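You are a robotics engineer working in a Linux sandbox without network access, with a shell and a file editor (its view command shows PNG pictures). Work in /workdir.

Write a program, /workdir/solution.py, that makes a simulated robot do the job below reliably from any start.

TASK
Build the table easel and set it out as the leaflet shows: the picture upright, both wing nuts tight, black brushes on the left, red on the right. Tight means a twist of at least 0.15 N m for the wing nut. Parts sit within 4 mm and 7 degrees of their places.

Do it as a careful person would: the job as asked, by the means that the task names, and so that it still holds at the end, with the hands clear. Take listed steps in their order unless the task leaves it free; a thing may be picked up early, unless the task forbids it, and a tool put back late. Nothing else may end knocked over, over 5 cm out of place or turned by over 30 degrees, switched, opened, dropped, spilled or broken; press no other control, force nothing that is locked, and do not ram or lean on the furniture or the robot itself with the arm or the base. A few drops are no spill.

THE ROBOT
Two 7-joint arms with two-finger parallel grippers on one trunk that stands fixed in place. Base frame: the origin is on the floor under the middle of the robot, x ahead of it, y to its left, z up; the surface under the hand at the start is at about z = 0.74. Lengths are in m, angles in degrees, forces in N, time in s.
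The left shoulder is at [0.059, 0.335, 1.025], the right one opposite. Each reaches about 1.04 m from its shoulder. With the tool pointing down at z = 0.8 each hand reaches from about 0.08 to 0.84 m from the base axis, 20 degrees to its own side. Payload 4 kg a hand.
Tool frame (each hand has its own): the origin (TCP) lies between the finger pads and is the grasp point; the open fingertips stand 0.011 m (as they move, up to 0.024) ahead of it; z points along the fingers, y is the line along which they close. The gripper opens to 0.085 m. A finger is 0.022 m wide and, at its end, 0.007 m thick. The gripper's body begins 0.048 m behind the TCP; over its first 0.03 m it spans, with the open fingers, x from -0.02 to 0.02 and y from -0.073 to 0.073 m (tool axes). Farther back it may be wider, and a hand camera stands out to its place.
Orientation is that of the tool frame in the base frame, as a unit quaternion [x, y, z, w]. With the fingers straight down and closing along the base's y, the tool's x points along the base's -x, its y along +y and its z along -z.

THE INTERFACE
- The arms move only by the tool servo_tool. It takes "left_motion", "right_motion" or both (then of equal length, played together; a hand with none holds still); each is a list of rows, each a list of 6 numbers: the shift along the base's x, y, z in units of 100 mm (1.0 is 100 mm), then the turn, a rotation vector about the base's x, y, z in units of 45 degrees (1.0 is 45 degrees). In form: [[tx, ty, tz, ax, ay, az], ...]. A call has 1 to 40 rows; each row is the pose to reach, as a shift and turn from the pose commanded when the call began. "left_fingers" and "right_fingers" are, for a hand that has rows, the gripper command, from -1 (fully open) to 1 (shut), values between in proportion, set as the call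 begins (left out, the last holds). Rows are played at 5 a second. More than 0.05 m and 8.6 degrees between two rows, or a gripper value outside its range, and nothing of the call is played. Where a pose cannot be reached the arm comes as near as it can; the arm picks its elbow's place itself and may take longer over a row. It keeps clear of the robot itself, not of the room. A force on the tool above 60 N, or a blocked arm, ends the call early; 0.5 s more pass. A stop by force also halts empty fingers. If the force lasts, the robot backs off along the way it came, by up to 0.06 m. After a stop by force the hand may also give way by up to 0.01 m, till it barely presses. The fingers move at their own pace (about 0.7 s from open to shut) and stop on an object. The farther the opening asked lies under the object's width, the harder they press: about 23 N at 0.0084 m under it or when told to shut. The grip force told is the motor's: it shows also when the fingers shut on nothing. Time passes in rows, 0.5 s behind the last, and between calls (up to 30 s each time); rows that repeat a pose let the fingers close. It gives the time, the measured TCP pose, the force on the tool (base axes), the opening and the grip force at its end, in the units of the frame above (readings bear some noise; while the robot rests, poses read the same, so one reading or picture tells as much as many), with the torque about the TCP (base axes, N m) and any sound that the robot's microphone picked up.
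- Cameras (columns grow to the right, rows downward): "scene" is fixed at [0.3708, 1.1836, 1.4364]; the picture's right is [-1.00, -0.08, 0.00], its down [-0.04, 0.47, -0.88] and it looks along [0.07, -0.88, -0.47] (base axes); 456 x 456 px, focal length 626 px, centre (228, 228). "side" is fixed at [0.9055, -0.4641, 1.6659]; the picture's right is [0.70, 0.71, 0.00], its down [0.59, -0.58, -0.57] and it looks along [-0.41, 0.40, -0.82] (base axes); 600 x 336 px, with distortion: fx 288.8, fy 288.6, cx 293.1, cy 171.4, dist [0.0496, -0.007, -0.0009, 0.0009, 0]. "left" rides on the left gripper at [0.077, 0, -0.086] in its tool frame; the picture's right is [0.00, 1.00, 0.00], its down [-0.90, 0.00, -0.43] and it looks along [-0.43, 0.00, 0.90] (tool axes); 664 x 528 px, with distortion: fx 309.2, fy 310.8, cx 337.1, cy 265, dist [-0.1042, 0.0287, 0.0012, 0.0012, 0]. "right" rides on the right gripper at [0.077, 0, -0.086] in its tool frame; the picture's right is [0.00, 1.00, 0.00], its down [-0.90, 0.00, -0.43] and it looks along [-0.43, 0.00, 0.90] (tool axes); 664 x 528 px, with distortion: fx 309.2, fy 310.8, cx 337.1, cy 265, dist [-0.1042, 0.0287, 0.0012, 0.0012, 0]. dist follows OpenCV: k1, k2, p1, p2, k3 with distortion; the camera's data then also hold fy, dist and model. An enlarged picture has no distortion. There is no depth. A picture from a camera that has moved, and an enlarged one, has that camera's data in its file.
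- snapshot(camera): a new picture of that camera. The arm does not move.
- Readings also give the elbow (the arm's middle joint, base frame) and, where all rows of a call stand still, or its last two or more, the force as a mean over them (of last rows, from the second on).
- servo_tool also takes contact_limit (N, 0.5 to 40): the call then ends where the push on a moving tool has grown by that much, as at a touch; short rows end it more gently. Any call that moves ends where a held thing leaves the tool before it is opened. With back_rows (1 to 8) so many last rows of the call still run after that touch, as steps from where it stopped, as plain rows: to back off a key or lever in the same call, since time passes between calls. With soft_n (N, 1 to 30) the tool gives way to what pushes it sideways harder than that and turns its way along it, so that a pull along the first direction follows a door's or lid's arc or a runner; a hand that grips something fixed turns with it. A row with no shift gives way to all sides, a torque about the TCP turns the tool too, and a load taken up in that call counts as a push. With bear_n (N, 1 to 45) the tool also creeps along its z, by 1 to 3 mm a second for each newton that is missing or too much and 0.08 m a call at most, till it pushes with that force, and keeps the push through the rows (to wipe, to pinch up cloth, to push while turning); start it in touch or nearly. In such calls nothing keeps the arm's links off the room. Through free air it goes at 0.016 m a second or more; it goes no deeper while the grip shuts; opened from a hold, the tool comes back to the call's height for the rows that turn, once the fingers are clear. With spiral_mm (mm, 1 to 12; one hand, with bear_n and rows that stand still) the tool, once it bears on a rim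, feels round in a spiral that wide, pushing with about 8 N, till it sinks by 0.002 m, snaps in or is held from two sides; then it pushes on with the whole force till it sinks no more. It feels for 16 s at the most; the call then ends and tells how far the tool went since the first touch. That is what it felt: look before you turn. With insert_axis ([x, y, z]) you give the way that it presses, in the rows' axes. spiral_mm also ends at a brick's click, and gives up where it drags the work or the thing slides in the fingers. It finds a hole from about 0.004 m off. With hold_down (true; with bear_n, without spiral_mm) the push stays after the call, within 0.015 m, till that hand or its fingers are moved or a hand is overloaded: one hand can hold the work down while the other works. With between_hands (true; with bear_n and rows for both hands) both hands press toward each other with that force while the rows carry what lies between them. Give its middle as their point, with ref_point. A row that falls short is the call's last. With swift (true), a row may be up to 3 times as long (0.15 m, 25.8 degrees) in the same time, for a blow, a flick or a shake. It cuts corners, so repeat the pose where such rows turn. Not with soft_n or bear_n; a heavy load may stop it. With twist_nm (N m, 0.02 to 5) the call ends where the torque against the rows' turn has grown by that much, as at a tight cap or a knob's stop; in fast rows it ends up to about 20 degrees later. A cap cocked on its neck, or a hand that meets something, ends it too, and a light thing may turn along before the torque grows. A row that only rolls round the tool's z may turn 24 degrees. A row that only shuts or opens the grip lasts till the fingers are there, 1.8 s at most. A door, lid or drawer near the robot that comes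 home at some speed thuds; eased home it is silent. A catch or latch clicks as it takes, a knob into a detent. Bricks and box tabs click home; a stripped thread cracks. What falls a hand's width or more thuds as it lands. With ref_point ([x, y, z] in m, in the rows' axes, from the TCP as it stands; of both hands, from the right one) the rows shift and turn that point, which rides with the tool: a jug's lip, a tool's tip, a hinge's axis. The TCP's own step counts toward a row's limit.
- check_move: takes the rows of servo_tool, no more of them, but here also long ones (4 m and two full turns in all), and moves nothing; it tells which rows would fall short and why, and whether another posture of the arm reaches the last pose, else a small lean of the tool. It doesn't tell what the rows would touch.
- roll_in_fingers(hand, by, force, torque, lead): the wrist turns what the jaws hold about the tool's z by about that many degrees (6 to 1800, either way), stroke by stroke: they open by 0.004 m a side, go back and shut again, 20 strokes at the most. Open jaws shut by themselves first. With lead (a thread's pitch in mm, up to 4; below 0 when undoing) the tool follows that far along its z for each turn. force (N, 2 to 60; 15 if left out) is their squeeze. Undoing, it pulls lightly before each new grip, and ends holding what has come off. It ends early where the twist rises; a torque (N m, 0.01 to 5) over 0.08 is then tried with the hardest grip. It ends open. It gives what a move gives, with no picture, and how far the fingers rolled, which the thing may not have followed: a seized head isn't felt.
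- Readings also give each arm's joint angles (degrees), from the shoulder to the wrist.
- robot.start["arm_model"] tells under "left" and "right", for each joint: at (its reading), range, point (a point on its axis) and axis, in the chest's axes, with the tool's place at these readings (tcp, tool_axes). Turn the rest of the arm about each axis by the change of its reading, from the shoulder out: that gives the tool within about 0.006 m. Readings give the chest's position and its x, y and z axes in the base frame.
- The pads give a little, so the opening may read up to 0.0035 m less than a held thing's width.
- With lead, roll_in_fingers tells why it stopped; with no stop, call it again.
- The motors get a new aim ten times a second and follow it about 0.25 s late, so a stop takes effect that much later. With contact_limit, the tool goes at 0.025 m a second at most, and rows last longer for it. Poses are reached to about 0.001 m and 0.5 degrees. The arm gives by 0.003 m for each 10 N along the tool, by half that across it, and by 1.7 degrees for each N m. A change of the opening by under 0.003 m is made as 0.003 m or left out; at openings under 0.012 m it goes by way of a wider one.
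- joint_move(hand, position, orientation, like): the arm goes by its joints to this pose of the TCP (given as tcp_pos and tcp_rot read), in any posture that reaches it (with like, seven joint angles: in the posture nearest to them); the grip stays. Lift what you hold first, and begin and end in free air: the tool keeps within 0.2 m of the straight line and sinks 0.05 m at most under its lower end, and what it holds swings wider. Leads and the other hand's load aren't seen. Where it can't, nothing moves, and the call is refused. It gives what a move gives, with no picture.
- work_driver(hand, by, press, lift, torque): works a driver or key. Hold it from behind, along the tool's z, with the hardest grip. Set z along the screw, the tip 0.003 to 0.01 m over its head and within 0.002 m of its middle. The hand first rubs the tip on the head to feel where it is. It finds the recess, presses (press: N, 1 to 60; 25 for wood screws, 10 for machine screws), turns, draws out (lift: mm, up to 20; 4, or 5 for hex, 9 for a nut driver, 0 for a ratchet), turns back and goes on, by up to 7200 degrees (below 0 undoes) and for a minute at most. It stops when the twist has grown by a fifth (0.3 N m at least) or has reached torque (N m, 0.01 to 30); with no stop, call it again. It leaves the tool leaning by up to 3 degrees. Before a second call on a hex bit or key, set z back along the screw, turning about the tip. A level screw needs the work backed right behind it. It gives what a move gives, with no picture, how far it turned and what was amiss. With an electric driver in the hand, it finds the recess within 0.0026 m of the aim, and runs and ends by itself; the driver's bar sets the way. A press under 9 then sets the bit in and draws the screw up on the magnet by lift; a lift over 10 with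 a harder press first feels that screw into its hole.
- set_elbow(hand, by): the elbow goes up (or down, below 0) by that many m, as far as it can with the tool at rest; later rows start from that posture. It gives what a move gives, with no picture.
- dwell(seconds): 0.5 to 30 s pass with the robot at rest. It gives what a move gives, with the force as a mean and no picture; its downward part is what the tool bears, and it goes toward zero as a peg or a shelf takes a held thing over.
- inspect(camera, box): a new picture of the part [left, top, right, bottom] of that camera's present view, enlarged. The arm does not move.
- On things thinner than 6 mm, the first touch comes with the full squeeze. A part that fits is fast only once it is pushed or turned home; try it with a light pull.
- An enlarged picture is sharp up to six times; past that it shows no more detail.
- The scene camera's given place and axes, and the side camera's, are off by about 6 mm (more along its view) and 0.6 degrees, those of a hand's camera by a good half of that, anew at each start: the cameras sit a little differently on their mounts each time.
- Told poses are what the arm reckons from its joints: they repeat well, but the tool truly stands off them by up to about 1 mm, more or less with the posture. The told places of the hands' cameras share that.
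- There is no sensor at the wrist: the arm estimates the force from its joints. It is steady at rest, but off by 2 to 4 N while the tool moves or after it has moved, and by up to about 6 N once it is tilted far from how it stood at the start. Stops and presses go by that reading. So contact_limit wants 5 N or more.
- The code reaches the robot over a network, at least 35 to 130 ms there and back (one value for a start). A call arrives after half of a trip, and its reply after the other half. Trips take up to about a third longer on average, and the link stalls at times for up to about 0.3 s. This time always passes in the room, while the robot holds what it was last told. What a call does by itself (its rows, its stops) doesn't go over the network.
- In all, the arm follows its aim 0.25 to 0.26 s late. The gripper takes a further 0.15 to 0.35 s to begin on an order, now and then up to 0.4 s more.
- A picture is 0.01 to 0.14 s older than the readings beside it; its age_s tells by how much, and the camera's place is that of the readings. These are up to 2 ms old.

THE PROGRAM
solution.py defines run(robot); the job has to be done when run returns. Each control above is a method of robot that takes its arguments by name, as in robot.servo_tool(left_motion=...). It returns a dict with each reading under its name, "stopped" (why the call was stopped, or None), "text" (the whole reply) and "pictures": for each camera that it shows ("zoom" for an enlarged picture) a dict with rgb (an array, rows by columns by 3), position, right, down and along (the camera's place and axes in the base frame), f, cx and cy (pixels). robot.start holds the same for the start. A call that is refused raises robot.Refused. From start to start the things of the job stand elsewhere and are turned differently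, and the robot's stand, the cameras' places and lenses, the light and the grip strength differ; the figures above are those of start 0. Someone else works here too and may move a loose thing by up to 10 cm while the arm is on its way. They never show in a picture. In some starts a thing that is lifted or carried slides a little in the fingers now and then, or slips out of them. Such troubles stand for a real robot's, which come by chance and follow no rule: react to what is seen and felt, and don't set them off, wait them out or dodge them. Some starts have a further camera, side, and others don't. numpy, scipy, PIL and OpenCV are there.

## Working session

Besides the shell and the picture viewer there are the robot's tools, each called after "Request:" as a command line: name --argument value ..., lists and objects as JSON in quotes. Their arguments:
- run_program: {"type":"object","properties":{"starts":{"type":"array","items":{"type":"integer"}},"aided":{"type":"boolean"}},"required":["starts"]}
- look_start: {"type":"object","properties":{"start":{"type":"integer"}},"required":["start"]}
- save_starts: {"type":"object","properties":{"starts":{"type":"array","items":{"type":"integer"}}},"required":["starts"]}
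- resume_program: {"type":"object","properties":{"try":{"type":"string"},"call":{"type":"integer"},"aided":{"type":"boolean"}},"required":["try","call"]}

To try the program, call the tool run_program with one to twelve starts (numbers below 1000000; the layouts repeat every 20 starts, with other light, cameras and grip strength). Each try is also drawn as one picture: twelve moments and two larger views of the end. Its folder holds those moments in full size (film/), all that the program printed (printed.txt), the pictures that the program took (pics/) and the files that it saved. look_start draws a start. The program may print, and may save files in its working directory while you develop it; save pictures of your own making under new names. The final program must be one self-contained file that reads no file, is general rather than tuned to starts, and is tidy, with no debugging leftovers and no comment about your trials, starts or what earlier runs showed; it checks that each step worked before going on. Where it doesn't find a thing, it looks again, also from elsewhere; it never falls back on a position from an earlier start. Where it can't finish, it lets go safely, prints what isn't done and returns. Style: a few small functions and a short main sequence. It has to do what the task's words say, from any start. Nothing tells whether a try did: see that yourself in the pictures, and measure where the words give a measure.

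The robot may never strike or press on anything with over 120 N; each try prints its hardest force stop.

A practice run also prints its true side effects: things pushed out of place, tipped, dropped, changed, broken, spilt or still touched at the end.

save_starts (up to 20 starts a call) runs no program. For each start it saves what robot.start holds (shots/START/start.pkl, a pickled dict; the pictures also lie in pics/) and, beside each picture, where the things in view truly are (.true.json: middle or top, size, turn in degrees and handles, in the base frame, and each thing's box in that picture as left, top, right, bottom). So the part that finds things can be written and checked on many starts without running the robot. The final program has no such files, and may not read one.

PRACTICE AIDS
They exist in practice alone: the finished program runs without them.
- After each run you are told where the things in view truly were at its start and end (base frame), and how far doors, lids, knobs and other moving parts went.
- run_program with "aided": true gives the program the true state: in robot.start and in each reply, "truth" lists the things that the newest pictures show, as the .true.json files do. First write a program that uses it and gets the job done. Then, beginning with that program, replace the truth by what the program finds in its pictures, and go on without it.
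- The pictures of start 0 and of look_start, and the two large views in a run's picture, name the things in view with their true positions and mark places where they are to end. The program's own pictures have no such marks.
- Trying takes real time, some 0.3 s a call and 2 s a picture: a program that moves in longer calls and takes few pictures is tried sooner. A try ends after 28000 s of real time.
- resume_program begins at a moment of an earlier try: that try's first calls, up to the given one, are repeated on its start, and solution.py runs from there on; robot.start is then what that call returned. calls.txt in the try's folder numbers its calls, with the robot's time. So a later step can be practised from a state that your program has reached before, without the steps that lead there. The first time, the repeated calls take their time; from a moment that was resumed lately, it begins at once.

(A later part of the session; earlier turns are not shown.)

```bash
cd /workdir; cat dev/i_handling.py
```

```text
# ----------------------------------------------------------------------------------------------
# Taking a part and putting it in its seat
# ----------------------------------------------------------------------------------------------
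PECKS = 1.3 * np.array([(0, 0), (1, 0), (-1, 0), (0, 0), (0, 1), (0, -1), (2, 0), (-2, 0), (1, 1), (0, 0), (-1, -1), (1, -1),
                        (-1, 1), (0, 2), (0, -2), (0, 0), (3, 0), (-3, 0)])     # in mm: along the line of sight, and across it


def touch_floor(hand, pose):
    """Lowers the fingertips till the floor holds them back. Gives the pose at the height where it does."""
    for depth in (4, 5.5, 7, 8.5):
        hand.go(moved(pose, -depth * MM * Z), step=1.5 * MM)
        if hand.felt[2, 3] - hand.pose[2, 3] > 1.6 * MM:
            break
    trace('floor', depth, (place_of(hand.felt) - place_of(pose)) * 1000, hand.force)
    return moved(pose, (hand.felt[2, 3] - pose[2, 3]) * Z)


def take(hand, part, grip, then):
    """Takes the part with that grip and lifts it, if it can in a posture that serves for the poses in then too."""
    hand.other.park()
    hand.fingers(grip.open)
    ready, *later = taking(part, grip)
    hand.mind_surroundings()
    alone, both = (hand.chain.effort([ready, *later, *more], hand.joints) for more in ([], then))
    part.failed.append(grip.pose)
    hand.travel(ready, later + then * bool(both < alone + 3))
    if see_lying(hand.bench, part, hand.look(np.r_[corners_of(part.boxes), around(shift(*part.middle), 0.02)])) < SURE - 0.04:
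        raise Lost(part)
    part.lay = part.pose
    ready, taken, lifted = taking(part, grip)
    hand.aim(taken @ shift(z=-0.03))
    if hand.creep(taken @ at(z=-3 * grip.grounded), taken[:3, 2], 0.005, 8) > 2.5 * MM:
        raise Trouble(f'the fingers met something on the way to the {part.kind}')
    if grip.grounded:
        taken = touch_floor(hand, taken)
        hand.go(taken)
    hand.fingers(0)
    trace('gripped', hand.opening * 1000, grip.width * 1000, hand.force)
    if not (3 * MM if grip.blind else grip.width - 3.5 * MM) < hand.opening < grip.width + 2.5 * MM:
        hand.fingers(max(grip.open, hand.opening + 0.006))
        raise Lost(part)
    off = inv(hand.felt) @ taken
    hand.pick_up(part, shift(*place_of(off) * (1, 0, 1)) @ ry(turn_of(off)[1]) @ inv(grip.pose))
    hand.go(lifted, step=0.008)
    height = corners_of(part.boxes)[:, 2].min()
    see_held(hand)
    part.failed.pop()
    if corners_of(part.boxes)[:, 2].min() < height - 5 * MM:
        hand.go(moved(lifted, (height - corners_of(part.boxes)[:, 2].min()) * Z), step=0.008)


def push(bench, part):
    """Slides a part that cannot be taken where it lies."""
    _, hand, opening, poses, after = plan_push(bench, part)
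    if not hand:
        raise Lost(part)
    hand.other.park()
    hand.fingers(opening)
    hand.travel(poses[0], poses[1:])
    if hand.creep(poses[1], poses[1][:3, 2], 0.005, 8) < 4 * MM:
        hand.go(*poses[2:], step=0.005, contact_limit=12)
        part.pose = part.lay = hand.felt @ inv(poses[-1]) @ after
        hand.go(moved(hand.felt, place_of(poses[-2]) - place_of(poses[-1])))
    hand.back_off(0.04)
    raise Lost(part)


def bring(hand, goal):
    """Takes the load toward its goal and stops in free air; by a new way if it has slid."""
    for _ in range(3):
        poses = placing(goal, hand.grip)
        hand.travel(poses[0], poses[1:], short=True)
        if not see_held(hand):
            return
    raise Trouble(f'the {hand.load.kind} keeps sliding')


def step_aside(hand, mouth, distance):
    """Takes the load a step aside, to where the camera sees the most of what lies round the mouth of its seat."""
    gap, things, shape = hand.gap_finder(), hand.bench.screens(*hand.bench.built), shape_of(hand.bench.built, mouth, 2 * distance)
    carried = np.concatenate([gripper_boxes(round(hand.opening, 3))[:11], hand.hold @ hand.load.shape.boxes])
    least = min(gap(hand.pose) - MM, 0.008)

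    def merit(pose):
        hand.lens.told = pose @ CAMERA
        seen = len(hand.lens.contour(shape, mouth, np.concatenate([things, pose @ carried]))[0])
        return seen / np.linalg.norm(place_of(hand.lens.told) - place_of(mouth)) ** 2

    steps = [moved(hand.pose, distance * rz(hand.yaw + angle)[:3, 0] + 0.012 * Z) for angle in range(0, 360, 45)]
    for pose in sorted(steps, key=merit, reverse=True):
        if all(gap(other) > least for other in line(hand.pose, pose, 0.008)) and hand.chain.track(hand.joints, [pose])[1][0] < np.inf:
            trace('aside', place_of(inv(hand.pose) @ pose) * 1000)
            return hand.go(pose, step=0.012)


def line_up(hand, seat, turned):
    """Finds the seat from where the load hovers and from a step aside, and brings the load up to it. Gives its goal."""
    bench, how = hand.bench, HANDLING[hand.load.kind]
    goal = how.goal(seat_of(bench, seat), turned)
    hover, mouth = placing(goal, hand.grip)[0], goal.short(goal.depth)
    hand.go(hover, step=0.012)
    views = [hand.look_past_load()]
    step_aside(hand, mouth, how.peek)
    see_held(hand)
    views.append(hand.look_past_load(np.r_[corners_of(mouth @ hand.load.shape.boxes), around(mouth, 1.25 * how.peek)]))
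    if see_easel(bench, *views) < 0.4:
        raise Trouble('the easel is not where it was')
    see_group(bench, views, bench.built, mouth, (0.5, 0.5, 0.5, 0.04, 0.04, 0.3), radius=0.085)
    if hand.load.kind in ON_STUD:
        see_stud(bench, views[1], seat)
    goal = how.goal(seat_of(bench, seat), turned)
    hand.go(placing(goal, hand.grip)[0], step=0.012)
    hand.go(goal.short(goal.depth + 6 * MM) @ inv(hand.hold), step=0.006)
    trace('lined', inv(mouth) @ goal.short(goal.depth))
    return goal


def way_left(hand, goal):
    return (place_of(goal.pose) - place_of(hand.load.pose)) @ goal.way


def feed(hand, goal, short, step, limit):
    """Moves the load toward its goal till that much is left or it is held up. Gives the way that is left."""
    left = short + hand.creep(goal.short(short) @ inv(hand.hold), goal.way, step, limit)
    trace('feed', left * 1000, inv(goal.pose) @ hand.load.pose)
    return left


def feel_stud(hand, goal):
    """Touches the screw's tip with the rim of the load, and corrects the goal along the line of sight."""
    aside = copy.copy(goal)
    aside.pose = goal.pose @ at(y=4.7)
    hand.go(aside.short(goal.depth + 4 * MM) @ inv(hand.hold), step=0.002)
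    higher = feed(hand, aside, goal.depth - 7 * MM, 0.7 * MM, 6) - goal.depth
    hand.go(aside.short(goal.depth + higher + 3 * MM) @ inv(hand.hold), step=0.002)
    sight = place_of(hand.felt @ CAMERA) - place_of(goal.short(goal.depth))
    trace('tip', higher * 1000)
    if higher > -5 * MM:
        goal.pose = moved(goal.pose, -sight * higher / (sight @ goal.way))


def shove(hand, pose, way, limit):
    """Pushes the tool along the way to the pose with up to limit N, making up for the arm's give. Then it eases off."""
    calm, trim = hand.force, np.zeros(3)
    give = hand.chain.give(hand.joints, way)
    for _ in range(40):
        error = place_of(pose) - place_of(hand.felt)
        left, push = error @ way, (calm - hand.force) @ way
        if left < 0.3 * MM or push > limit:
            break
        trim += 0.3 * (error - left * way)
        ahead = (place_of(hand.pose) - place_of(pose)) @ way + min(left + 1.5 * MM, 3 * MM)
        if hand.go(moved(pose, ahead * way + trim + (give - (give @ way) * way) * (push + 2) * (push > 1.5)), step=2 * MM):
            raise Trouble('the push was stopped')
    trace('shove', left * 1000, push, (error - left * way) * 1000, calm - hand.force - push * way)
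    hand.go(hand.felt, step=3 * MM)
    return left


def has_entered(hand, goal):
    """Tries the mouth of the seat with the load."""
    if hand.load.kind == 'peg':
        left = shove(hand, goal.short(13 * MM) @ inv(hand.hold), goal.way, 18)
        see_held(hand)
        return left < 3 * MM and way_left(hand, goal) < 18 * MM
    inside = max(goal.depth - 11 * MM, goal.drop)
    feed(hand, goal, inside, 0.7 * MM, 6)
    if hand.load.kind not in ON_STUD:
        see_held(hand)
    return way_left(hand, goal) < inside + 2.5 * MM and apart(goal.pose, hand.load.pose)[1] < 2.5


def enter(hand, seat, turned):
    """Gets the load into the mouth of its seat, pecking round where it should be if need be. Gives its goal."""
    for count, peck in enumerate(PECKS):
        if count % 3 == 0:
            seen = line_up(hand, seat, turned)
            if hand.load.kind in ON_STUD:
                feel_stud(hand, seen)
            aside = unit(np.cross(seen.way, place_of(seen.short(seen.depth)) - place_of(hand.felt @ CAMERA)))
        goal = copy.copy(seen)
        goal.pose = moved(seen.pose, peck @ [np.cross(aside, seen.way), aside] * MM)
        hand.aim(goal.short(goal.depth + 3 * MM) @ inv(hand.hold))
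        trace('peck', count)
        if has_entered(hand, goal):
            return goal
        hand.go(moved(hand.felt, (way_left(hand, goal) - goal.depth - 4 * MM) * goal.way), step=0.003)
    raise Trouble(f'the {hand.load.kind} did not enter its seat')


def slide_home(hand, goal):
    """Takes a load that has entered its seat the rest of the way, a piece at a time, and keeps it straight."""
    for _ in range(7):
        if way_left(hand, goal) < goal.drop + 7 * MM:
            return feed(hand, goal, goal.drop or -3 * MM, 0.7 * MM, 5)
        feed(hand, goal, max(way_left(hand, goal) - 0.045, goal.drop + 4 * MM), 3 * MM, 8)
        see_held(hand)
    raise Trouble(f'the {hand.load.kind} stuck on its way')


def press_peg_home(hand, seat):
    """Pushes on the peg's head with the leading edge of the shut fingertips, till it meets the upright."""
    home = seat_of(hand.bench, seat)
    way, slant = home[:3, 0], shift(*carry(home, -0.016 * X) - place_of(hand.pose)) @ hand.pose
    pushing = slant @ at(11, 0, -finger_tip(0) + 1)
    hand.go(moved(hand.pose, -0.02 * way), step=0.008)
    hand.go(moved(pushing, -0.027 * way), step=0.008)
    hand.fingers(0)
    for limit in (25, 38):
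        if shove(hand, moved(pushing, 6 * MM * way), way, limit) < 6.5 * MM:
            break
    hand.go(moved(hand.pose, -0.008 * way))
    hand.fingers(0.03)


def hold_upright(hand, busy):
    """Takes an upright by its screw and presses it down, so that the base cannot slide. Gives the upright."""
    hand.fingers(0.024)
    hand.mind_surroundings()
    for cost, upright, grip in ways_to_hold(hand, busy, 100)[:6]:
        route = hand.best_route(upright.pose @ at(z=55) @ grip, [upright.pose @ grip])
        if route:
            break
    else:
        trace('hold', hand.side, np.inf)
        raise Trouble('there is no room to hold the easel')
    trace('hold', hand.side, cost, upright.seat[1, 3], grip)
    hand.drive(*route)
    see_easel(hand.bench, hand.look())
    hand.go(upright.pose @ at(z=30) @ grip, upright.pose @ at(z=4) @ grip, step=0.008)
    hand.fingers(0)
    hand.follow([hand.pose] * 8, bear_n=34, hold_down=True, insert_axis=(-upright.pose[:3, 2]).tolist())
    trace('holding', hand.opening * 1000, hand.force, inv(upright.pose) @ hand.felt @ inv(grip))
    return upright


def leave_upright(hand, upright):
    """Takes the spring out of the arm before the fingers open, lest they plunge, and lifts them off the screw."""
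    up = upright.pose[:3, 2]
    for _ in range(8):
        if hand.force @ up > 4:
            hand.go(moved(hand.pose, max(2, 0.4 * hand.force @ up) * MM * up))
    trace('unloaded', hand.force @ up, inv(upright.pose) @ hand.felt)
    hand.pose = hand.felt
    hand.fingers(0.032)
    hand.go(moved(hand.pose, 0.055 * up), step=0.01)
    hand.settle()


def seat_peg(hand, seat, turned):
    """Sets the peg into its hole and presses it home, while the other hand holds the easel."""
    upright = hold_upright(hand.other, placing(HANDLING['peg'].goal(seat_of(hand.bench, seat), turned), hand.grip))
    try:
        enter(hand, seat, turned)
        hand.let_go()
        press_peg_home(hand, seat)
    finally:
        leave_upright(hand.other, upright)


def put_in(hand, seat, turned):
    """Takes the load to its seat and leaves it there. If that does not work, it draws the load back."""
    bench, part, how = hand.bench, hand.load, HANDLING[hand.load.kind]
    hand.misses += 1
    bring(hand, how.goal(seat_of(bench, seat), turned))
    if see_easel(bench, hand.look_past_load()) < 0.4:
        find_easel(hand)
        bring(hand, how.goal(seat_of(bench, seat), turned))
    goal = how.goal(seat_of(bench, seat), turned)
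    hand.go(placing(goal, hand.grip)[0], step=0.015)
    checkpoint(hand.bench, 'hover ' + part.kind)
    try:
        if part.kind == 'nut':
            start_thread(hand, enter(hand, seat, turned))
        elif part.kind == 'peg':
            seat_peg(hand, seat, turned)
        else:
            slide_home(hand, enter(hand, seat, turned))
            hand.let_go()
    except Trouble:
        if hand.load:
            back = max(0, goal.depth + goal.hover - way_left(hand, goal))
            hand.go(moved(hand.felt, -back * goal.way), step=0.004, contact_limit=15)
        raise
    hand.back_off(0.04)
    part.seat = seat
    if part.kind != 'nut':
        part.pose = seat_of(bench, seat) @ (np.eye(4) if part.kind == 'picture' else turned)


def set_down(hand, goal):
    """Leaves the load at a free place."""
    part = hand.load
    bring(hand, goal)
    hand.go(placing(goal, hand.grip)[0], step=0.015)
    feed(hand, goal, 0, 2 * MM, 5)
    hand.let_go()
    hand.back_off(0.04)
    part.pose = part.lay = goal.pose if goal.turned is None else goal.turned
    part.failed = []
```

```bash
cd /workdir; cat dev/j_nuts.py dev/k_job.py
```

```text
# ----------------------------------------------------------------------------------------------
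# Screwing a wing nut on
# ----------------------------------------------------------------------------------------------
FORK = 0.017        # the opening with which the fingers straddle the nut loosely
WIDE = 0.042        # the opening with which they pass round its wings
SWEEP = 270         # how far the wrist may turn in one stroke
SLACK = 29          # how far the wings lag behind the fork
TIGHT = 0.4         # by how many N m the twist's reading, which is good to 0.1, has to grow


class Fork:
    """The fingers about the axis of a nut, leaning if need be. Angles count clockwise, from 0 to SWEEP."""

    def __init__(self, hand, nut, lean, start):
        self.hand, self.nut, self.lean = hand, nut, lean
        self.frame = nut.pose @ rz(-start)

    def pose(self, angle, rise=0.0):
        """The tool's pose at an angle, with the fingertips as low as the washer allows, or that many mm higher."""
        middle = carry(self.nut.pose, 0.011 * Z)
        frame = shift(*middle - place_of(self.frame)) @ self.frame @ rz(-angle) @ pointing(90, 0)
        frame = shift(*middle) @ turn(self.lean) @ shift(*-middle) @ frame
        axis = self.nut.pose[:3, 2] @ frame[:3, :3]
        ahead = (10 - np.abs(axis[:2]) @ (11, 14)) / -axis[2]
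        return moved(frame @ at(z=ahead - finger_tip(FORK)), rise * MM * self.nut.pose[:3, 2])

    def sweep(self):
        return [self.pose(0, 45)] + [self.pose(angle) for angle in np.linspace(0, SWEEP, 5)]

    @property
    def angle(self):
        """The angle that the tool has."""
        return wrap(turn_of(inv(self.pose(SWEEP / 2)) @ self.hand.felt)[2]) + SWEEP / 2

    @property
    def wings(self):
        """The least angle at which the fingers lie along the wings."""
        return -yaw_of(inv(self.frame) @ self.nut.pose) % 180

    def turn_to(self, angle, step, rise=0.0, **options):
        angles = np.linspace(self.angle, angle, int(abs(angle - self.angle) / step) + 2)
        return self.hand.follow([self.pose(angle, rise) for angle in angles], **options)

    def straddle(self, opening):
        """Turns the open fingers back to the wings and closes them to that opening."""
        self.turn_to(self.wings, 20, 3)
        self.hand.go(self.pose(self.wings))
        self.hand.fingers(opening)

    def drove_to(self, angle):
        """Notes that the wings have been turned to that angle. The thread's pitch is 1 mm."""
        by = max(0.0, angle - self.wings)
        self.nut.pose = self.nut.pose @ rz(-by) @ at(z=-by / 360)


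def start_thread(hand, goal):
    """Turns the nut, which is on the tip of its screw, under a light push, and lets it go."""
    nut, grip = hand.load, hand.grip
    poses = [goal.short(goal.drop - MM) @ rz(-angle) @ grip.pose for angle in range(0, goal.twist + 1, 6)]
    if hand.follow(poses, twist_nm=0.35):
        hand.go(*poses[:1 + np.argmin([apart(hand.felt, pose)[1] for pose in poses])][::-1])
        raise Trouble('the nut did not catch its thread')
    hand.go(hand.felt)
    hand.load = None
    hand.fingers(WIDE)


def see_nut(hand, nut, earlier=None):
    """Corrects the pose of a nut on its screw, along it only with an earlier view. Gives the angle that it lagged by."""
    views = [hand.look(around(nut.pose, 0.03))] + [earlier] * bool(earlier)
    changes = grid((4, 1), (4, 1), (6, 3) if earlier else None, None, None, (90, 7.5))
    pose, support = relocate(views, nut.shape, nut.pose, (1.5, 1.5, 3 * bool(earlier), 0.1, 0.1, 6), changes)
    trace('  nut', inv(nut.pose) @ pose, support)
    if support < 0.45:
        raise Lost(nut) if earlier else Trouble('the nut is not where it should be')
    lag, nut.pose = yaw_of(inv(nut.pose) @ pose), pose
    return abs(lag)


def set_fork(bench, nut, handy):
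    """Brings the hand that can best turn the nut over it, leaning toward its shoulder as far as it must."""
    options = []
    for hand in bench.hands.values():
        hand.chain.avoid, hand.chain.tops = hand.other.chain.column, bench.tops()
        axis = unit(np.cross(nut.pose[:3, 2], hand.chain.points[1] - place_of(nut.pose)))
        for lean in range(0, 25, 4):
            forks = [Fork(hand, nut, lean * axis, start) for start in range(0, 360, 45)]
            options += [(hand.chain.effort(fork.sweep(), hand.joints) + lean / 10 + (hand is not handy), fork) for fork in forks]
            if min(cost for cost, _ in options) < lean / 10 + 2:
                break
    cost, fork = min(options, key=lambda option: option[0])
    trace('fork', cost, fork.hand.side, np.linalg.norm(fork.lean))
    if not np.isfinite(cost):
        raise Trouble('the nut is out of reach')
    fork.hand.other.park()
    fork.hand.fingers(WIDE)
    fork.hand.travel(fork.sweep()[0], fork.sweep()[1:])
    see_easel(bench, fork.hand.look())
    first = fork.hand.look(around(nut.pose, 0.03))
    fork.turn_to(120, 8, 45)
    see_nut(fork.hand, nut, first)
    fork.hand.go(fork.pose(120), step=0.006)
    return fork


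def stroke(fork):
    """Spins the nut with the fingers loosely astride it. Tells whether it stopped following them."""
    hand = fork.hand
    fork.straddle(FORK)
    width, prised = hand.opening, False
    for angle in np.linspace(fork.wings, SWEEP, int((SWEEP - fork.wings) / 30) + 2)[1:]:
        fork.turn_to(angle, 16)
        prised = hand.opening > width + 1.5 * MM
        if prised:
            break
    trace('stroke', prised and 'prised', fork.angle - fork.wings, width * 1000, hand.opening * 1000)
    fork.drove_to(fork.angle - SLACK)
    hand.fingers(WIDE)
    return see_nut(hand, fork.nut) > 25 or prised


def tighten(fork):
    """Shuts the fingers on the nut and turns till the twist is high or prises them open. Tells whether it did."""
    hand = fork.hand
    fork.straddle(0)
    calm, width, twists, tight = hand.torque, hand.opening, [0.0], False
    for angle in np.arange(5, 86, 5):
        hand.follow([fork.pose(fork.wings + angle)])
        twists.append((calm - hand.torque) @ hand.felt[:3, 2])
        trace('    twist', angle, twists[-1], hand.opening * 1000, hand.force)
        tight = 12 * MM < width < 20 * MM and (min(twists[-2:]) > TIGHT or twists[-1] > 1.6 * TIGHT or hand.opening > width + 3 * MM)
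        if tight or (angle > 50 and max(twists[-2:]) < 0.2):
            break
    trace('tighten', tight, fork.angle - fork.wings, np.array(twists[-3:]), width * 1000, hand.opening * 1000)
    fork.drove_to(fork.angle - SLACK * tight)
    hand.fingers(WIDE)
    return tight


def run_down(bench, nut, handy):
    """Spins a nut that has caught its thread down its screw, stroke by stroke, and tightens it."""
    fork = set_fork(bench, nut, handy)
    for _ in range(24):
        if stroke(fork) and tighten(fork):
            return fork.hand.back_off(0.04)
    raise Trouble('the nut did not get tight')


# ----------------------------------------------------------------------------------------------
# The job
# ----------------------------------------------------------------------------------------------
PATIENCE = 30       # how many moves a step may take

# The leaflet's steps: the kind of part, its colour, and its seat in the base's frame.
STEPS = [
    ('upright', None, FOOT @ at(0, -60)), ('upright', None, FOOT @ at(0, 60)),
    ('peg', None, FOOT @ at(-9, 60, 50)), ('peg', None, FOOT @ at(-9, -60, 50)),
    ('ledge', None, FOOT @ at(-7, 0, 57)), ('picture', None, FOOT @ at(-15.5, 0, 73)),
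    ('clamp bar', None, FOOT @ at(-7, 0, 178)), ('head rail', None, FOOT @ at(0, 0, 205)),
    ('washer', None, FOOT @ at(0, 60, 215)), ('washer', None, FOOT @ at(0, -60, 215)),
    ('nut', None, FOOT @ at(0, 60, 217)), ('nut', None, FOOT @ at(0, -60, 217)),
    ('palette', None, at(-64.2, 0, 18.4)), ('pot', None, at(-62.2, 112.2, 18.4)), ('pot', None, at(-62.2, -112.2, 18.4)),
    ('brush', 'black', at(72, 128.2, 18.4)), ('brush', 'black', at(18, 128.2, 18.4)),
    ('brush', 'red', at(72, -128.2, 18.4)), ('brush', 'red', at(18, -128.2, 18.4)),
]


def loose_parts(bench, kind, colour):
    """The parts of that kind that are still to be built in. If none is known, one is searched for."""
    parts = [part for part in bench.all(kind) if part.seat is None and part.colour == colour]
    if not parts:
        near = bench.all('small tray')[0] if kind in ('nut', 'pot') else bench.base
        parts = [Part(kind, find(bench, kind, place_of(near.pose), bench.strays))]
        parts[0].colour = colour
        bench.parts += parts
        bench.note(bench.strays)
    return parts


def refind(bench, part, seat):
    """Looks for a part that slipped or has been moved: in its seat, where it lay, and then round where it was last."""
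    last, part.fast = part.middle, False
    home = seat_of(bench, seat)
    bench.parts.append(part)
    if np.linalg.norm(np.cross(place_of(part.pose) - place_of(home), home[:3, :3] @ HANDLING[part.kind].way)) < 0.012:
        part.pose, part.seat = part.pose if part.kind == 'nut' else home, seat
        if is_at_seat(bench, part):
            return
    part.pose, part.seat = part.lay, None
    if np.linalg.norm((part.middle - last)[:2]) < 0.06 and see_lying(bench, part, view_of(bench, part)) > PLAIN:
        return
    bench.parts.remove(part)
    near = np.array([*last[:2], TABLE])
    pose, support = examine(bench, part.kind, shift(*near)) if FOOTPRINTS[part.kind][1] < 100 else (None, 0)
    part.pose = part.lay = pose if support > SURE else find(bench, part.kind, near)
    part.failed = []
    bench.parts.append(part)
    bench.note(bench.strays)


def move_part(bench, parts, seat, holder):
    """Puts one of the parts in the seat or, if no grip serves for that, sets it down in a handier way."""
    plans = [(plan_seat(bench, part, seat_of(bench, seat), holder), part) for part in parts]
    (_, hand, grip, goal), part = min(plans, key=lambda option: option[0][0])
    direct = hand and not (holder and holder.misses > 1)
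    if not direct:
        _, hand, grip, goal = plan_rest(bench, part, seat_of(bench, seat), holder)
    if not (hand or holder):
        return push(bench, part)
    if not hand:
        _, hand, grip, goal = plan_release(bench, holder)
    if not hand:
        raise Trouble(f'there is no place within reach for the {part.kind}')
    if not holder:
        take(hand, part, grip, placing(goal, grip))
    if direct:
        put_in(hand, seat, goal.turned)
    else:
        set_down(hand, goal)
        checkpoint(bench, 'set down ' + part.kind)


def make_fast(bench, part):
    """Tightens a nut. Any other part is checked by eye, from where the hand is and, in doubt, from two sides."""
    hand = min(bench.hands.values(), key=lambda hand: np.linalg.norm(place_of(hand.felt) - part.middle))
    if part.kind == 'nut':
        run_down(bench, part, hand)
    elif not (plainly_sits(bench, part, hand.look()) or is_at_seat(bench, part)):
        raise Lost(part)
    part.fast = part.seat is not None
    checkpoint(bench, 'done ' + part.kind)


def advance(bench, kind, colour, seat):
    """Does the next thing that one of the leaflet's steps needs."""
    holder = next((hand for hand in bench.hands.values() if hand.load), None)
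    if holder:
        see_held(holder)
        move_part(bench, [holder.load], seat, holder)
    elif bench.lost:
        part = bench.lost.pop()
        refind(bench, part, seat)
    elif bench.seated(seat):
        make_fast(bench, bench.seated(seat))
    else:
        move_part(bench, loose_parts(bench, kind, colour), seat, None)


def free_hands(bench):
    """After a trouble: draws the hands back from whatever they are near."""
    for hand in bench.hands.values():
        hand.pose = hand.felt
        if hand.gap_finder()(hand.pose) < ROOM - 5 * MM:
            if hand.load:
                hand.go(moved(hand.pose, 0.015 * Z), step=0.005, contact_limit=12)
            else:
                hand.fingers(max(hand.opening, 0.024))
                hand.back_off(0.04)


def is_done(bench, seat):
    return bool(bench.seated(seat)) and bench.seated(seat).fast


def do_step(bench, kind, colour, seat):
    """Works on one of the leaflet's steps till it is done."""
    failure, shaken = None, False
    for _ in range(PATIENCE):
        if is_done(bench, seat):
            return
        try:
            if shaken:
                shaken = False
                free_hands(bench)
            advance(bench, kind, colour, seat)
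        except Trouble as trouble:
            trace('TROUBLE', kind, trouble)
            failure, shaken = trouble, True
            if isinstance(trouble, Lost) and trouble.part in bench.parts:
                bench.parts.remove(trouble.part)
                bench.lost.append(trouble.part)
            checkpoint(bench, 'trouble')
    raise failure or Trouble(f'the {kind} could not be brought to its seat')


def look_over(bench):
    """Checks once more the parts that merely stand in their seats, and puts back any that has left it."""
    for kind, colour, seat in sorted(STEPS, key=lambda step: step[2][1, 3]):
        if kind in ('palette', 'pot', 'brush'):
            bench.seated(seat).fast = False
            do_step(bench, kind, colour, seat)
    picture = bench.all('picture')[0]
    picture.fast = is_at_seat(bench, picture)
    if not (picture.fast and picture.seat is not None):
        raise Trouble('the picture has shifted under the clamp bar')


def stand_clear(hand):
    """Sets down what the hand may still hold, and takes it away from the work."""
    for _ in range(3):
        try:
            free_hands(hand.bench)
            if hand.load:
                goal = plan(hand.bench, hand.load, rest_goals(hand.bench, hand.load), hand)[3] or plan_release(hand.bench, hand)[3]
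                set_down(hand, goal or Goal(moved(hand.load.pose, (TABLE - corners_of(hand.load.boxes)[:, 2].min()) * Z)))
            return hand.park()
        except Trouble as trouble:
            print(f'The {hand.side} hand: {trouble}.')


def run(robot):
    bench = Bench(robot)
    try:
        find_kit(bench)
        for step in STEPS:
            do_step(bench, *step)
        look_over(bench)
    except Trouble as trouble:
        print(f'Stopped: {trouble}. Not done:', ', '.join(kind for kind, _, seat in STEPS if not is_done(bench, seat)))
    for hand in bench.hands.values():
        stand_clear(hand)
```

```bash
cd /workdir; cat dev/b_view.py; cat dev/tools.py dev/sum.sh dev/seg.sh dev/show.py dev/crop.py; cat /tmp/nt.py
```

```text
# ----------------------------------------------------------------------------------------------
# Pictures, and fitting shapes to the edges in them
# ----------------------------------------------------------------------------------------------
class View:
    """A picture with its lens. mount holds the correction of its camera's told pose."""

    def __init__(self, picture, mount, screens=NO_BOXES):
        self.rgb = np.asarray(picture['rgb'])
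        self.size = self.rgb.shape[1::-1]
        self.focal = np.array([picture['f'], picture.get('fy', picture['f'])])
        self.centre = np.array([picture['cx'], picture['cy']]) - 0.5
        self.dist = np.array(picture.get('dist', np.zeros(5)), float)
        self.told = shift(*picture['position'])
        axes = np.array([picture[key] for key in ('right', 'down', 'along')], float).T
        self.told[:3, :3] = Rotation.from_matrix(axes).as_matrix()
        self.mount = mount
        self.screens = screens
        self.tone = cv2.GaussianBlur(np.log(self.rgb.astype(np.float32) + 25), (0, 0), 0.8)

    @property
    def pose(self):
        return self.told @ nudge(self.mount)

    def grey(self):
        """The colour that most of the picture's plain, light surfaces have."""
        colours = self.rgb[::4, ::4].reshape(-1, 3) + 4.0
        plain = (colours.max(axis=1) < 1.3 * colours.min(axis=1)) & (colours.min(axis=1) > 60)
        return np.median(colours[plain] if plain.any() else colours, axis=0)

    def project(self, points):
        """Pixels of points of the base frame; far outside the picture for those behind the camera."""
        local = carry(inv(self.pose), points)
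        depth = np.maximum(local[..., 2], 1e-3)
        x, y = np.clip(local[..., 0] / depth, -2, 2), np.clip(local[..., 1] / depth, -2, 2)
        k1, k2, p1, p2, k3 = self.dist
        r2 = x * x + y * y
        gain = 1 + r2 * (k1 + r2 * (k2 + r2 * k3))
        bent = (x * gain + 2 * p1 * x * y + p2 * (r2 + 2 * x * x), y * gain + p1 * (r2 + 2 * y * y) + 2 * p2 * x * y)
        return np.stack(bent, -1) * self.focal + self.centre

    def rays(self, pixels):
        lens = np.array([[self.focal[0], 0, self.centre[0]], [0, self.focal[1], self.centre[1]], [0, 0, 1]])
        flat = cv2.undistortPoints(np.array(pixels, float).reshape(-1, 1, 2), lens, self.dist)[:, 0]
        return unit(np.c_[flat, np.ones(len(flat))] @ self.pose[:3, :3].T)

    def inside(self, pixels, border=3):
        return np.all((pixels >= border) & (pixels < np.array(self.size) - 1 - border), axis=-1)

    def sample(self, image, pixels):
        """The image's values at an array of pixels of two or three dimensions."""
        grid = np.asarray(pixels, np.float32)
        grid = grid[None] if grid.ndim == 2 else grid
        values = cv2.remap(image, grid[..., 0], grid[..., 1], cv2.INTER_LINEAR, borderMode=cv2.BORDER_REPLICATE)
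        return values[0] if np.ndim(pixels) == 2 else values

    def contour(self, shape, pose, screens=NO_BOXES):
        """The shape's edge points that this view shows: points and tangents in the shape's frame."""
        eye = place_of(self.pose)
        points, tangents, facing = shape.contour(carry(inv(pose), eye))
        world = carry(pose, points)
        index = np.flatnonzero(facing & self.inside(self.project(world)))
        index = index[~hidden(eye, world[index], np.concatenate([pose @ shape.boxes, self.screens, screens]))]
        return points[index], tangents[index]

    def trace(self, pose, points, tangents):
        """Pixels of edge points, the edges' normals in the picture, and the pixels that a mm makes there."""
        pixels = self.project(carry(pose, points))
        along = unit(self.project(carry(pose, points + 0.2 * MM * tangents)) - pixels)
        scale = self.focal[0] * MM / np.linalg.norm(carry(pose, points) - place_of(self.pose), axis=-1)
        return pixels, along[..., ::-1] * (1, -1), scale

    def find_edges(self, pixels, normals, reach):
        """Looks along each normal for the edge that is strongest and near: its offset in pixels and its strength."""
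        span = int(np.ceil(np.max(reach, initial=2))) + 2
        steps = np.arange(-span, span + 0.1, 0.5)
        line = pixels[:, None] + steps[None, :, None] * normals[:, None]
        along = (normals[:, ::-1] * (1, -1))[:, None]
        profile = sum(self.sample(self.tone, line + k * along) for k in (-1.5, 0, 1.5)) / 3
        slope = np.linalg.norm(profile[:, 4:] - profile[:, :-4], axis=2)
        steps = steps[3:-3]
        left, middle, right = slope[:, :-2], slope[:, 1:-1], slope[:, 2:]
        peak = (middle >= left) & (middle > right) & (np.abs(steps) <= reach[:, None])
        merit = peak * np.minimum(middle, 0.35) * np.exp(-0.5 * (steps / (0.7 * reach[:, None])) ** 2)
        best = np.arange(len(pixels)), merit.argmax(axis=1)
        bend = np.minimum(left[best] - 2 * middle[best] + right[best], -1e-6)
        offset = steps[best[1]] + np.clip(0.25 * (left[best] - right[best]) / bend, -0.5, 0.5)
        return offset, middle[best] * peak[best]

    def contrast(self, shape, pose, changes, blur, screens=NO_BOXES):
        """How well the picture's edges, give or take blur mm, suit the shape at each pose @ change."""
        points, tangents = self.contour(shape, pose, screens)
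        if len(points) < 8:
            return np.zeros(len(changes))
        pick = np.unique(np.linspace(0, len(points) - 1, 160).astype(int))
        ends = np.stack([points[pick], points[pick] + MM * tangents[pick]])
        gap = max(1.0, blur * np.median(self.trace(pose, points, tangents)[2]))
        scores = []
        for some in np.array_split(pose @ changes, len(changes) // 2000 + 1):
            pixels, ahead = self.project(np.einsum('mij,enj->emni', some[:, :3, :3], ends) + some[:, None, :3, 3])
            across = unit(ahead - pixels)[..., ::-1] * (gap, -gap)
            step = np.linalg.norm(self.sample(self.tone, pixels + across) - self.sample(self.tone, pixels - across), axis=2)
            scores.append((np.minimum(step, 0.45) * self.inside(pixels)).mean(axis=1))
        return np.concatenate(scores) / 0.45


def grid(*ranges):
    """Small poses: every mix of the six ranges (half width, step), as for nudge; None leaves one out."""
    axes = [np.arange(-r[0], r[0] + 1e-6, r[1]) if r else [0.0] for r in ranges + (None,) * (6 - len(ranges))]
    mixes = np.stack(np.meshgrid(*axes), -1).reshape(-1, 6)
    poses = np.tile(np.eye(4), (len(mixes), 1, 1))
    poses[:, :3, :3] = Rotation.from_rotvec(mixes[:, 3:], degrees=True).as_matrix()
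    poses[:, :3, 3] = mixes[:, :3] * MM
    return poses


def candidates(views, shape, pose, changes, blur, screens=NO_BOXES, count=3):
    """The few distinct poses among pose @ changes that suit the views best, each with a score from 0 to 1."""
    scores = np.mean([view.contrast(shape, pose, changes, blur, screens) for view in views], axis=0)
    corners = np.einsum('mij,nj->mni', changes[:, :3], np.c_[corners_of(shape.boxes[:2]), np.ones(8 * len(shape.boxes[:2]))])
    found = []
    while len(found) < count and scores.max() >= 0:
        best = scores.argmax()
        found.append((pose @ changes[best], scores[best]))
        scores[np.linalg.norm(corners - corners[best], axis=2).max(axis=1) < 2.5 * blur * MM] = -1
    return found


def search(views, shape, pose, changes, blur, screens=NO_BOXES):
    return candidates(views, shape, pose, changes, blur, screens, 1)[0]


def edge_errors(view, shape, pose, reach, screens):
    """How far the picture's edges lie off the shape's, in mm, and how that changes with its pose, the camera's and its size."""
    points, tangents = view.contour(shape, pose, screens)
    if len(points) < 2:
        return np.zeros(0), np.zeros((0, 13)), np.zeros(0), np.zeros(0, bool)
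    pixels, normals, scale = view.trace(pose, points, tangents)
    offset, strength = view.find_edges(pixels, normals, np.maximum(reach * scale, 2))
    steps = [nudge(step) for step in 0.01 * np.eye(6)]
    poses = [pose @ step for step in steps] + [view.pose @ inv(step) @ inv(view.pose) @ pose for step in steps]
    middle, growth = points.mean(axis=0), 1 + 0.01 * MM / np.linalg.norm(points.std(axis=0))
    poses.append(pose @ shift(*middle) @ np.diag([growth, growth, growth, 1]) @ shift(*-middle))
    slopes = np.stack([((view.project(carry(other, points)) - pixels) * normals).sum(axis=1) for other in poses], 1)
    return offset / scale, 100 * slopes / scale[:, None], np.hypot(0.12, 0.3 / scale), strength > 0.05


def refine(views, shape, pose, spread, reaches=(3, 2, 1, 0.7), screens=NO_BOXES, fingers=None):
    """Fits the pose to the views' edges; spread is how far off it may be, in mm and degrees, as for nudge.

    Given the shape of the fingers in the views, it fits the mount that they share too. Gives the pose and
    the share of the shape's edges that the views bear out."""
    spread = np.maximum(np.r_[spread, np.repeat((3, 0.5), 3) * bool(fingers), 0.2], 1e-3)
    total, support = np.zeros(13), 0.0
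    for reach in reaches:
        found = [edge_errors(view, shape, pose @ nudge(total[:6]), reach, screens) for view in views]
        for view in views if fingers else ():
            found.append(edge_errors(view, fingers, view.told @ inv(CAMERA), reach, NO_BOXES))
            found[-1][1][:, [0, 1, 2, 3, 4, 5, 12]] = 0
        errors, slopes, noise, seen = map(np.concatenate, zip(*found))
        if len(errors) < 6:
            return pose, 0.0
        trust = seen / noise ** 2 * min(1, (60 if fingers else 12) * len(views) / len(errors))
        step = np.zeros(13)
        for width in [0.7] * 3 + [0.3] * 5:
            weights = trust / (1 + ((errors - slopes @ step) / np.maximum(width * reach, 1.5 * noise)) ** 2) ** 2
            step = np.linalg.solve(slopes.T @ (slopes * weights[:, None]) + np.diag(spread ** -2),
                                   slopes.T @ (weights * errors) - total / spread ** 2)
        total[:12] += step[:12]
        if fingers:
            views[0].mount += step[6:12]
        support = np.mean(seen & (np.abs(errors - slopes @ step) < 0.25 + 1.5 * noise))
    return pose @ nudge(total[:6]), support


def backing(views, shape, pose, rival, screens):
    """The share of the shape's edges that the views bear out, among those that a rival pose would have elsewhere."""
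    errors, slopes, noise, seen = map(np.concatenate, zip(*[edge_errors(view, shape, pose, 0.7, screens) for view in views]))
    change = inv(pose) @ rival
    telling = np.abs(slopes[:, :6] @ np.r_[place_of(change) / MM, turn_of(change)]) > 1
    return (seen & (np.abs(errors) < 0.25 + 1.5 * noise))[telling].sum() / max(telling.sum(), 10)


def relocate(views, shape, pose, spread, changes, screens=NO_BOXES):
    """Like refine, but it also tries whether the shape has made one of the changes."""
    best, support = refine(views, shape, pose, spread, screens=screens)
    for guess, _ in candidates(views, shape, pose, changes, 1.2, screens) if support < 0.97 else ():
        other, better = refine(views, shape, guess, spread, (2, 1, 0.7), screens)
        if better > support and backing(views, shape, other, best, screens) > backing(views, shape, best, other, screens) + 0.25:
            best, support = other, better
    return best, support


def stereo(first, second, third):
    """The points that two views from a small step apart show sharply and that a third bears out.

    Gives rows of place, and colour over the table's grey."""
    way = carry(inv(first.pose), place_of(second.pose))
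    down = unit(np.cross(Z, way))
    pixels = np.stack(np.meshgrid(np.arange(-380, 380), np.arange(-380, 380), [300]), -1)[:, :, 0]
    rays = pixels / 300 @ np.array([unit(way), down, np.cross(unit(way), down)]) @ first.pose[:3, :3].T
    spots = [view.project(place_of(view.pose) + rays) for view in (first, second)]
    tones = [view.sample(view.tone, spot) for view, spot in zip((first, second), spots)]
    matcher = cv2.StereoSGBM_create(0, 80, 5, 600, 2400, 1, 31, 15, 80, 1, cv2.STEREO_SGBM_MODE_HH)
    shifts = matcher.compute(*[np.clip((tone - 3.2) * 104, 0, 255).astype(np.uint8) for tone in tones]) / 16
    points = place_of(first.pose) + rays * 300 * np.linalg.norm(way) / np.maximum(shifts, 1)[..., None]
    grain, misfit = (cv2.blur(np.abs(tones[0] - other).max(axis=2), (5, 5))
                     for other in (np.roll(tones[0], 2, axis=1), third.sample(third.tone, third.project(points))))
    sure = (shifts > 8) & (cv2.morphologyEx(shifts, cv2.MORPH_GRADIENT, np.ones((5, 5))) < 1.2) & first.inside(spots[0], 6)
    sure &= (grain > 0.06) & (misfit < 0.7 * grain + 0.02)
    points, colours = points[sure], (first.sample(first.rgb, spots[0])[sure] + 4.0) / first.grey
    return np.c_[points, colours][second.inside(second.project(points), 6) & (distance_to(first.screens, points) > 0.04)]
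import sys, pickle, glob, os
for f in sorted(glob.glob('/workdir/dev/[a-z]_*.py')):
    exec(compile(open(f).read(),f,'exec'))
exec(open('/workdir/dev/devtail.py').read())
np.set_printoptions(precision=2, suppress=True, linewidth=200)
def draw(view, items, k=1, img=None):
    im = cv2.resize(np.ascontiguousarray(view.rgb[:,:,::-1]),None,fx=k,fy=k,interpolation=cv2.INTER_CUBIC) if img is None else img
    for shape,pose in items:
        P,T=view.contour(shape,pose)
        for u,v in view.project(carry(pose,P)):
            cv2.circle(im,(int(round(((u+.5)*k-.5)*16)),int(round(((v+.5)*k-.5)*16))),16,(255,0,255),-1,cv2.LINE_AA,4)
    return im
def sheet(ims, cols, w=None, out='/tmp/a.png'):
    if w: ims=[cv2.resize(i,(w,int(i.shape[0]*w/i.shape[1])),interpolation=cv2.INTER_AREA) for i in ims]
    w=max(i.shape[1] for i in ims); h=max(i.shape[0] for i in ims); rows=(len(ims)+cols-1)//cols
    M=np.zeros((rows*h,cols*w,3),np.uint8)
    for i,im in enumerate(ims): M[(i//cols)*h:(i//cols)*h+im.shape[0],(i%cols)*w:(i%cols)*w+im.shape[1]]=im
    cv2.imwrite(out,M)
def ortho(view, frame, xr, yr, res):
    xs=np.arange(xr[1],xr[0],-res); ys=np.arange(yr[1],yr[0],-res)
    G=np.stack(np.meshgrid(xs,ys,indexing='ij'),-1); G=np.concatenate([G,np.zeros_like(G[...,:1])],-1)*MM
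    im=np.ascontiguousarray(view.sample(view.rgb,view.project(carry(frame,G)))[:,:,::-1])
    for x in np.arange(np.ceil(xr[0]/20)*20,xr[1],20):
        r=min(im.shape[0]-1,int((xr[1]-x)/res)); im[r,::4]=(255,255,0); cv2.putText(im,f'{x:.0f}',(0,r),0,.35,(255,0,0))
    for y in np.arange(np.ceil(yr[0]/20)*20,yr[1],20):
        c=min(im.shape[1]-1,int((yr[1]-y)/res)); im[::4,c]=(255,255,0); cv2.putText(im,f'{y:.0f}',(c,10),0,.35,(255,0,0))
    return im
def fit_dims(views, build, par, free, mounts=(), reaches=(5,4,3,2,1.5,1,1,.7,.7), per_view=0.0, quiet=False):
    """build(par)->[(shape,pose)]; free names; mounts: arrays adjusted in place; per_view: sigma mm of own camera offsets"""
    par=dict(par); base=[v.mount for v in views]; own=np.zeros((len(views),6))
    m0=[m.copy() for m in mounts]
    def setx(x):
        p=dict(par); p.update(zip(free,x[:len(free)])); k=len(free)
        for m in mounts: m[:]=x[k:k+6]; k+=6
        for i,v in enumerate(views): v.mount=base[i]+(x[k+6*i:k+6*i+6] if per_view else 0)
        return p
    x=np.r_[[par[k] for k in free],*mounts,own.ravel() if per_view else []]
    w0=np.r_[[1/20]*len(free),*[[1/4]*3+[1/.5]*3]*len(mounts),([1/per_view]*3+[1/(per_view*.15)]*3)*len(views) if per_view else []]
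    x0=x.copy()
    for reach in reaches:
        items=build(setx(x)); M=[]
        for vi,v in enumerate(views):
            for ii,(s,T) in enumerate(items):
                P,D=v.contour(s,T,np.concatenate([NO_BOXES]+[T2@s2.boxes for jj,(s2,T2) in enumerate(items) if jj!=ii])); A=s.contour(carry(inv(T),place_of(v.pose)))[0]; idx=np.array([np.abs(A-p_).sum(1).argmin() for p_ in P],int)
                if len(P)==0: continue
                px,n,sc=v.trace(T,P,D); off,st=v.find_edges(px,n,np.maximum(reach*sc,2))
                ok=st>0.05
                M.append((vi,ii,idx[ok],(px+n*off[:,None])[ok],n[ok],sc[ok]))
        def res(x,items=None,only=None,r0=None):
            p=setx(x); items=items or build(p); out=[]
            for j,(vi,ii,idx,q,n,sc) in enumerate(M):
                if only is not None and vi!=only: out.append(r0[j]); continue
                s,T=items[ii]; v=views[vi]
                P=s.contour(carry(inv(T),place_of(v.pose)))[0][idx]
                out.append(((v.project(carry(T,P))-q)*n).sum(1)/sc)
            return out
        R0=res(x); r=np.concatenate(R0); nf=len(free); nm=nf+6*len(mounts)
        J=np.stack([(np.concatenate(res(x+1e-3*np.eye(len(x))[k],None if k<nf else items,(k-nm)//6 if k>=nm else None,R0))-r)/1e-3 for k in range(len(x))],1)
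        d=np.zeros(len(x))
        for it in range(12):
            e=r+J@d; c=max(reach*(0.6 if it<4 else .25),.2); w=1/(1+(e/c)**2)**2/0.3**2
            d=np.linalg.solve(J.T@(J*w[:,None])+np.diag(w0**2),-J.T@(w*r)-w0**2*(x-x0))
        x=x+d
    p=setx(x); e=r+J@d
    if not quiet:
        print('n',len(e),'inl',np.mean(abs(e)<.3).round(2),'med',np.median(abs(e)).round(3)); print({k:round(float(p[k]),2) for k in free}); print(*mounts)
    fit_dims.own=x[nm:].reshape(-1,6)
    for i,v in enumerate(views): v.mount=base[i]
    return p
def tool_of(rd,s):
    T=shift(*rd[s+'_tcp_pos']); T[:3,:3]=Rotation.from_quat(rd[s+'_tcp_rot']).as_matrix(); return T
import json
CAMT=shift(.077,0,-.086)@turn([-19.93,-19.93,88.4])
def from_run(run,n,mount):
    j=json.load(open(f'/workdir/runs/{run}/pics/{n}.json')); j['rgb']=cv2.imread(f'/workdir/runs/{run}/pics/{n}.png')[:,:,::-1]
    return View(j,mount)
def hit(v,px,frame):
    o=carry(inv(frame),place_of(v.pose)); d=v.rays(px)@frame[:3,:3]
    return (o+d*(-o[2]/d[:,2:]))*1000

def draw_boxes(view,boxes,im,k=1,col=(0,255,0)):
    C=corners_of(boxes).reshape(-1,8,3)
    for c in C:
        for a in range(8):
            for b in (1,2,4):
                if a&b: continue
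                P=np.linspace(c[a],c[a|b],8)
                if carry(inv(view.pose),P)[:,2].min()<0.01: continue
                cv2.polylines(im,[((view.project(P)+.5)*k).astype(np.int32)],False,col,1,cv2.LINE_AA)
    return im
import types
def load_run(run):
    d=(glob.glob(f'/workdir/runs/{run}') or sorted(glob.glob(f'/workdir/runs/{run}*')))[0]; D=pickle.load(open(d+'/dev.pkl','rb')); D['dir']=d
    return D
def bench_at(D,st):
    b=Bench(types.SimpleNamespace(start=D['start'])); restore(b,st)
    for s,h in b.hands.items():
        h.opening=st['hands'][s]['opening']; h.joints=st['hands'][s]['joints']; h.told=h.pose@inv(h.bias)
    return b
def view_at(D,n,mount=None):
    l=[l for l in D['looks'] if l['n']==n][0]
    f=sorted(glob.glob(D['dir']+'/pics/*.png'),key=lambda f:int(f.split('/')[-1].split('_')[0]))[-len(D['looks']):][[l['n'] for l in D['looks']].index(n)]; j=json.load(open(f[:-3]+'json')); j['rgb']=cv2.imread(f)[:,:,::-1]
    v=View(j,l['state']['hands'][l['side']]['mount'] if mount is None else mount,l['screens']); v.side=l['side']; v.n=n; v.state=l['state']
    return v
def views_of(D):
    st=D['states'][max(D['states'])] if D['states'] else D['looks'][-1]['state']
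    return [view_at(D,l['n'],st['hands'][l['side']]['mount']) for l in D['looks']]
#!/bin/bash
# sum.sh run: one line of events for each start
for d in /workdir/runs/$1*; do echo -n "== ${d##*start}: "; grep -E "${P:-checkpoint done|}TROUBLE|STOPPED|SLID|EXC|SURVEY|peck [1-9]|set down|ALL DONE" $d/log.txt | sed 's/ [0-9]*s\]/]/; s/=== checkpoint //; s/TROUBLE [a-z]* \(bar \|rail \)\?/T /; s/ is not where it was/ LOST/; s/no way to move the .* is within reach/NOWAY/; s/\[//; s/\]//; s/T the /T /; s/peck [0-9]*/peck/' | awk '{k=$0; sub(/^[0-9]* /,"",k); if(k!=p) printf "%s%s", (c>1?"x" c "; ":(NR>1?"; ":"")), $0; c=(k!=p)?1:c+1; p=k}' | cut -c1-${W:-900}; echo; done
#!/bin/bash
# seg.sh run from to [pattern to drop]
cat /workdir/runs/$1*/log.txt | awk -F'[][ ]' -v a=$2 -v b=$3 '$2>=a && $2<=b' | grep -v "    later\|  upright <\|  rectangle\|checkpoint trouble" | grep -Ev "${4:-XXXX}" | sed 's/ [0-9]*s\]/]/; s/  */ /g' | awk '!s[$0]++' | cut -c1-${W:-170}
# show.py run cols zoom kind[:i]|all n1 n2 ... : views with the model overlay, cropped about a part
exec(open('/workdir/dev/tools.py').read())
D=load_run(sys.argv[1]); cols=int(sys.argv[2]); size=int(sys.argv[3]); what=sys.argv[4]; ims=[]
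for a in sys.argv[5:]:
    plain=a.endswith('p'); n=int(a.rstrip('p'))
    v=view_at(D,n); later=[l for l in D['looks'] if l['n']>n]
    b=bench_at(D,v.state); k=1
    if what!='all':
        kind,i,half=(what.split(':')+['0','40'])[:3] if what.count(':')<2 else what.split(':')
        p=b.all(kind)[int(i)]; c=v.project(corners_of(p.boxes).mean(0)[None])[0]; r=float(half)*MM*v.focal[0]/np.linalg.norm(corners_of(p.boxes).mean(0)-place_of(v.pose))
        k=size/(2*r)
    else: k=size/v.size[0]
    k=min(k,8)
    im=cv2.resize(np.ascontiguousarray(v.rgb[:,:,::-1]),None,fx=k,fy=k,interpolation=cv2.INTER_CUBIC)
    if not plain:
      for p in b.parts:
        P,T=v.contour(p.shape,p.pose,b.screens(p))
        for u,w in v.project(carry(p.pose,P)): cv2.circle(im,(int(round(((u+.5)*k-.5)*16)),int(round(((w+.5)*k-.5)*16))),14,(255,0,255),-1,cv2.LINE_AA,4)
    if what!='all': im=cv2.getRectSubPix(im,(size,size),tuple(map(float,c*k)))
    cv2.putText(im,str(n),(4,14),0,.5,(0,255,255),1); ims.append(im)
sheet(ims,cols)
# crop.py run x y z half size cols n...: plain crops about a point
exec(open('/workdir/dev/tools.py').read())
D=load_run(sys.argv[1]); P=np.array([float(a) for a in sys.argv[2:5]])*MM; half=float(sys.argv[5]); size=int(sys.argv[6]); ims=[]
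for a in sys.argv[8:]:
    v=view_at(D,int(a)); c=v.project(P[None])[0]; r=half*MM*v.focal[0]/np.linalg.norm(P-place_of(v.pose)); k=size/(2*r)
    im=cv2.warpAffine(np.ascontiguousarray(v.rgb[:,:,::-1]),np.array([[k,0,size/2-c[0]*k],[0,k,size/2-c[1]*k]]),(size,size),flags=cv2.INTER_CUBIC)
    cv2.putText(im,a,(4,14),0,.5,(0,255,255),1); ims.append(im)
sheet(ims,int(sys.argv[7]))
exec(open('/workdir/dev/tools.py').read())
def variant(mode):
    shape = Shape(2).rod((0, 0, 1), (0, 0, 8), 7, count=5).solid((-4.5, -4.5, 0), (4.5, 4.5, 9))
    shape.ring(0, 0, 0, 6.9, face=-Z, wall=True).ring(0, 0, 9, 6.9, wall=True).ring(0, 0, 9, 2.7, count=8 if mode<2 else 12)
    if mode>=2: shape.ring(0,0,0,2.7,face=-Z,count=12)
    wing = np.array([(7, 2), (13, 5), (16, 15.3), (15.3, 17.2), (13, 18.1), (10, 18), (8.2, 16.5), (5.8, 9)])
    for side in (rz(0), rz(180)):
        shape.solid((-2, 8.5, 6), (2, 13.5, 17), side)
        for a, b in zip(wing, wing[1:]):
            count = int(np.ceil(np.linalg.norm(b - a) / 1.5)); out=unit(np.cross((0,*(b-a)),X))
            for x in (-2,2):
                if mode==0: shape.edge((x,*a),(x,*b),X*x/2,frame=side,count=count)
                elif mode<3: shape.edge((x,*a),(x,*b),X*x/2,out,frame=side,count=count)
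                else: shape.edge((x,*a),(x,*b),unit(X*x/2+0.3*out),out,frame=side,count=count)
    return shape
trace=lambda *a:0
CASES=[('030_start34',(590,592),(356.7,-117)),('030_start34',(603,605),(350,-128)),('030_start34',(608,610),(706,-230)),('030_start34',(456,463),(326,-108)),('030_start34',(536,543),(312,-102)),('030_start34',(523,525),(316.4,-139.2)),('030_start32',(820,827),(236,-370)),('030_start41',(793,797),(316,-220))]
for run,ns,lead in CASES:
    D=load_run(run); L=[l['n'] for l in D['looks']]; j=L.index(ns[1]); vs=[view_at(D,L[j-1]),view_at(D,L[j])]; b=bench_at(D,vs[1].state); out=[]
    for mode in range(4):
        SHAPES['nut']=variant(mode); p,s=recognise(b,'nut',at(*lead,740),vs); out.append('%.2f(%.0f)'%(s,np.degrees(np.arccos(p[2,2]))))
    print(run,ns,*out,flush=True)
```

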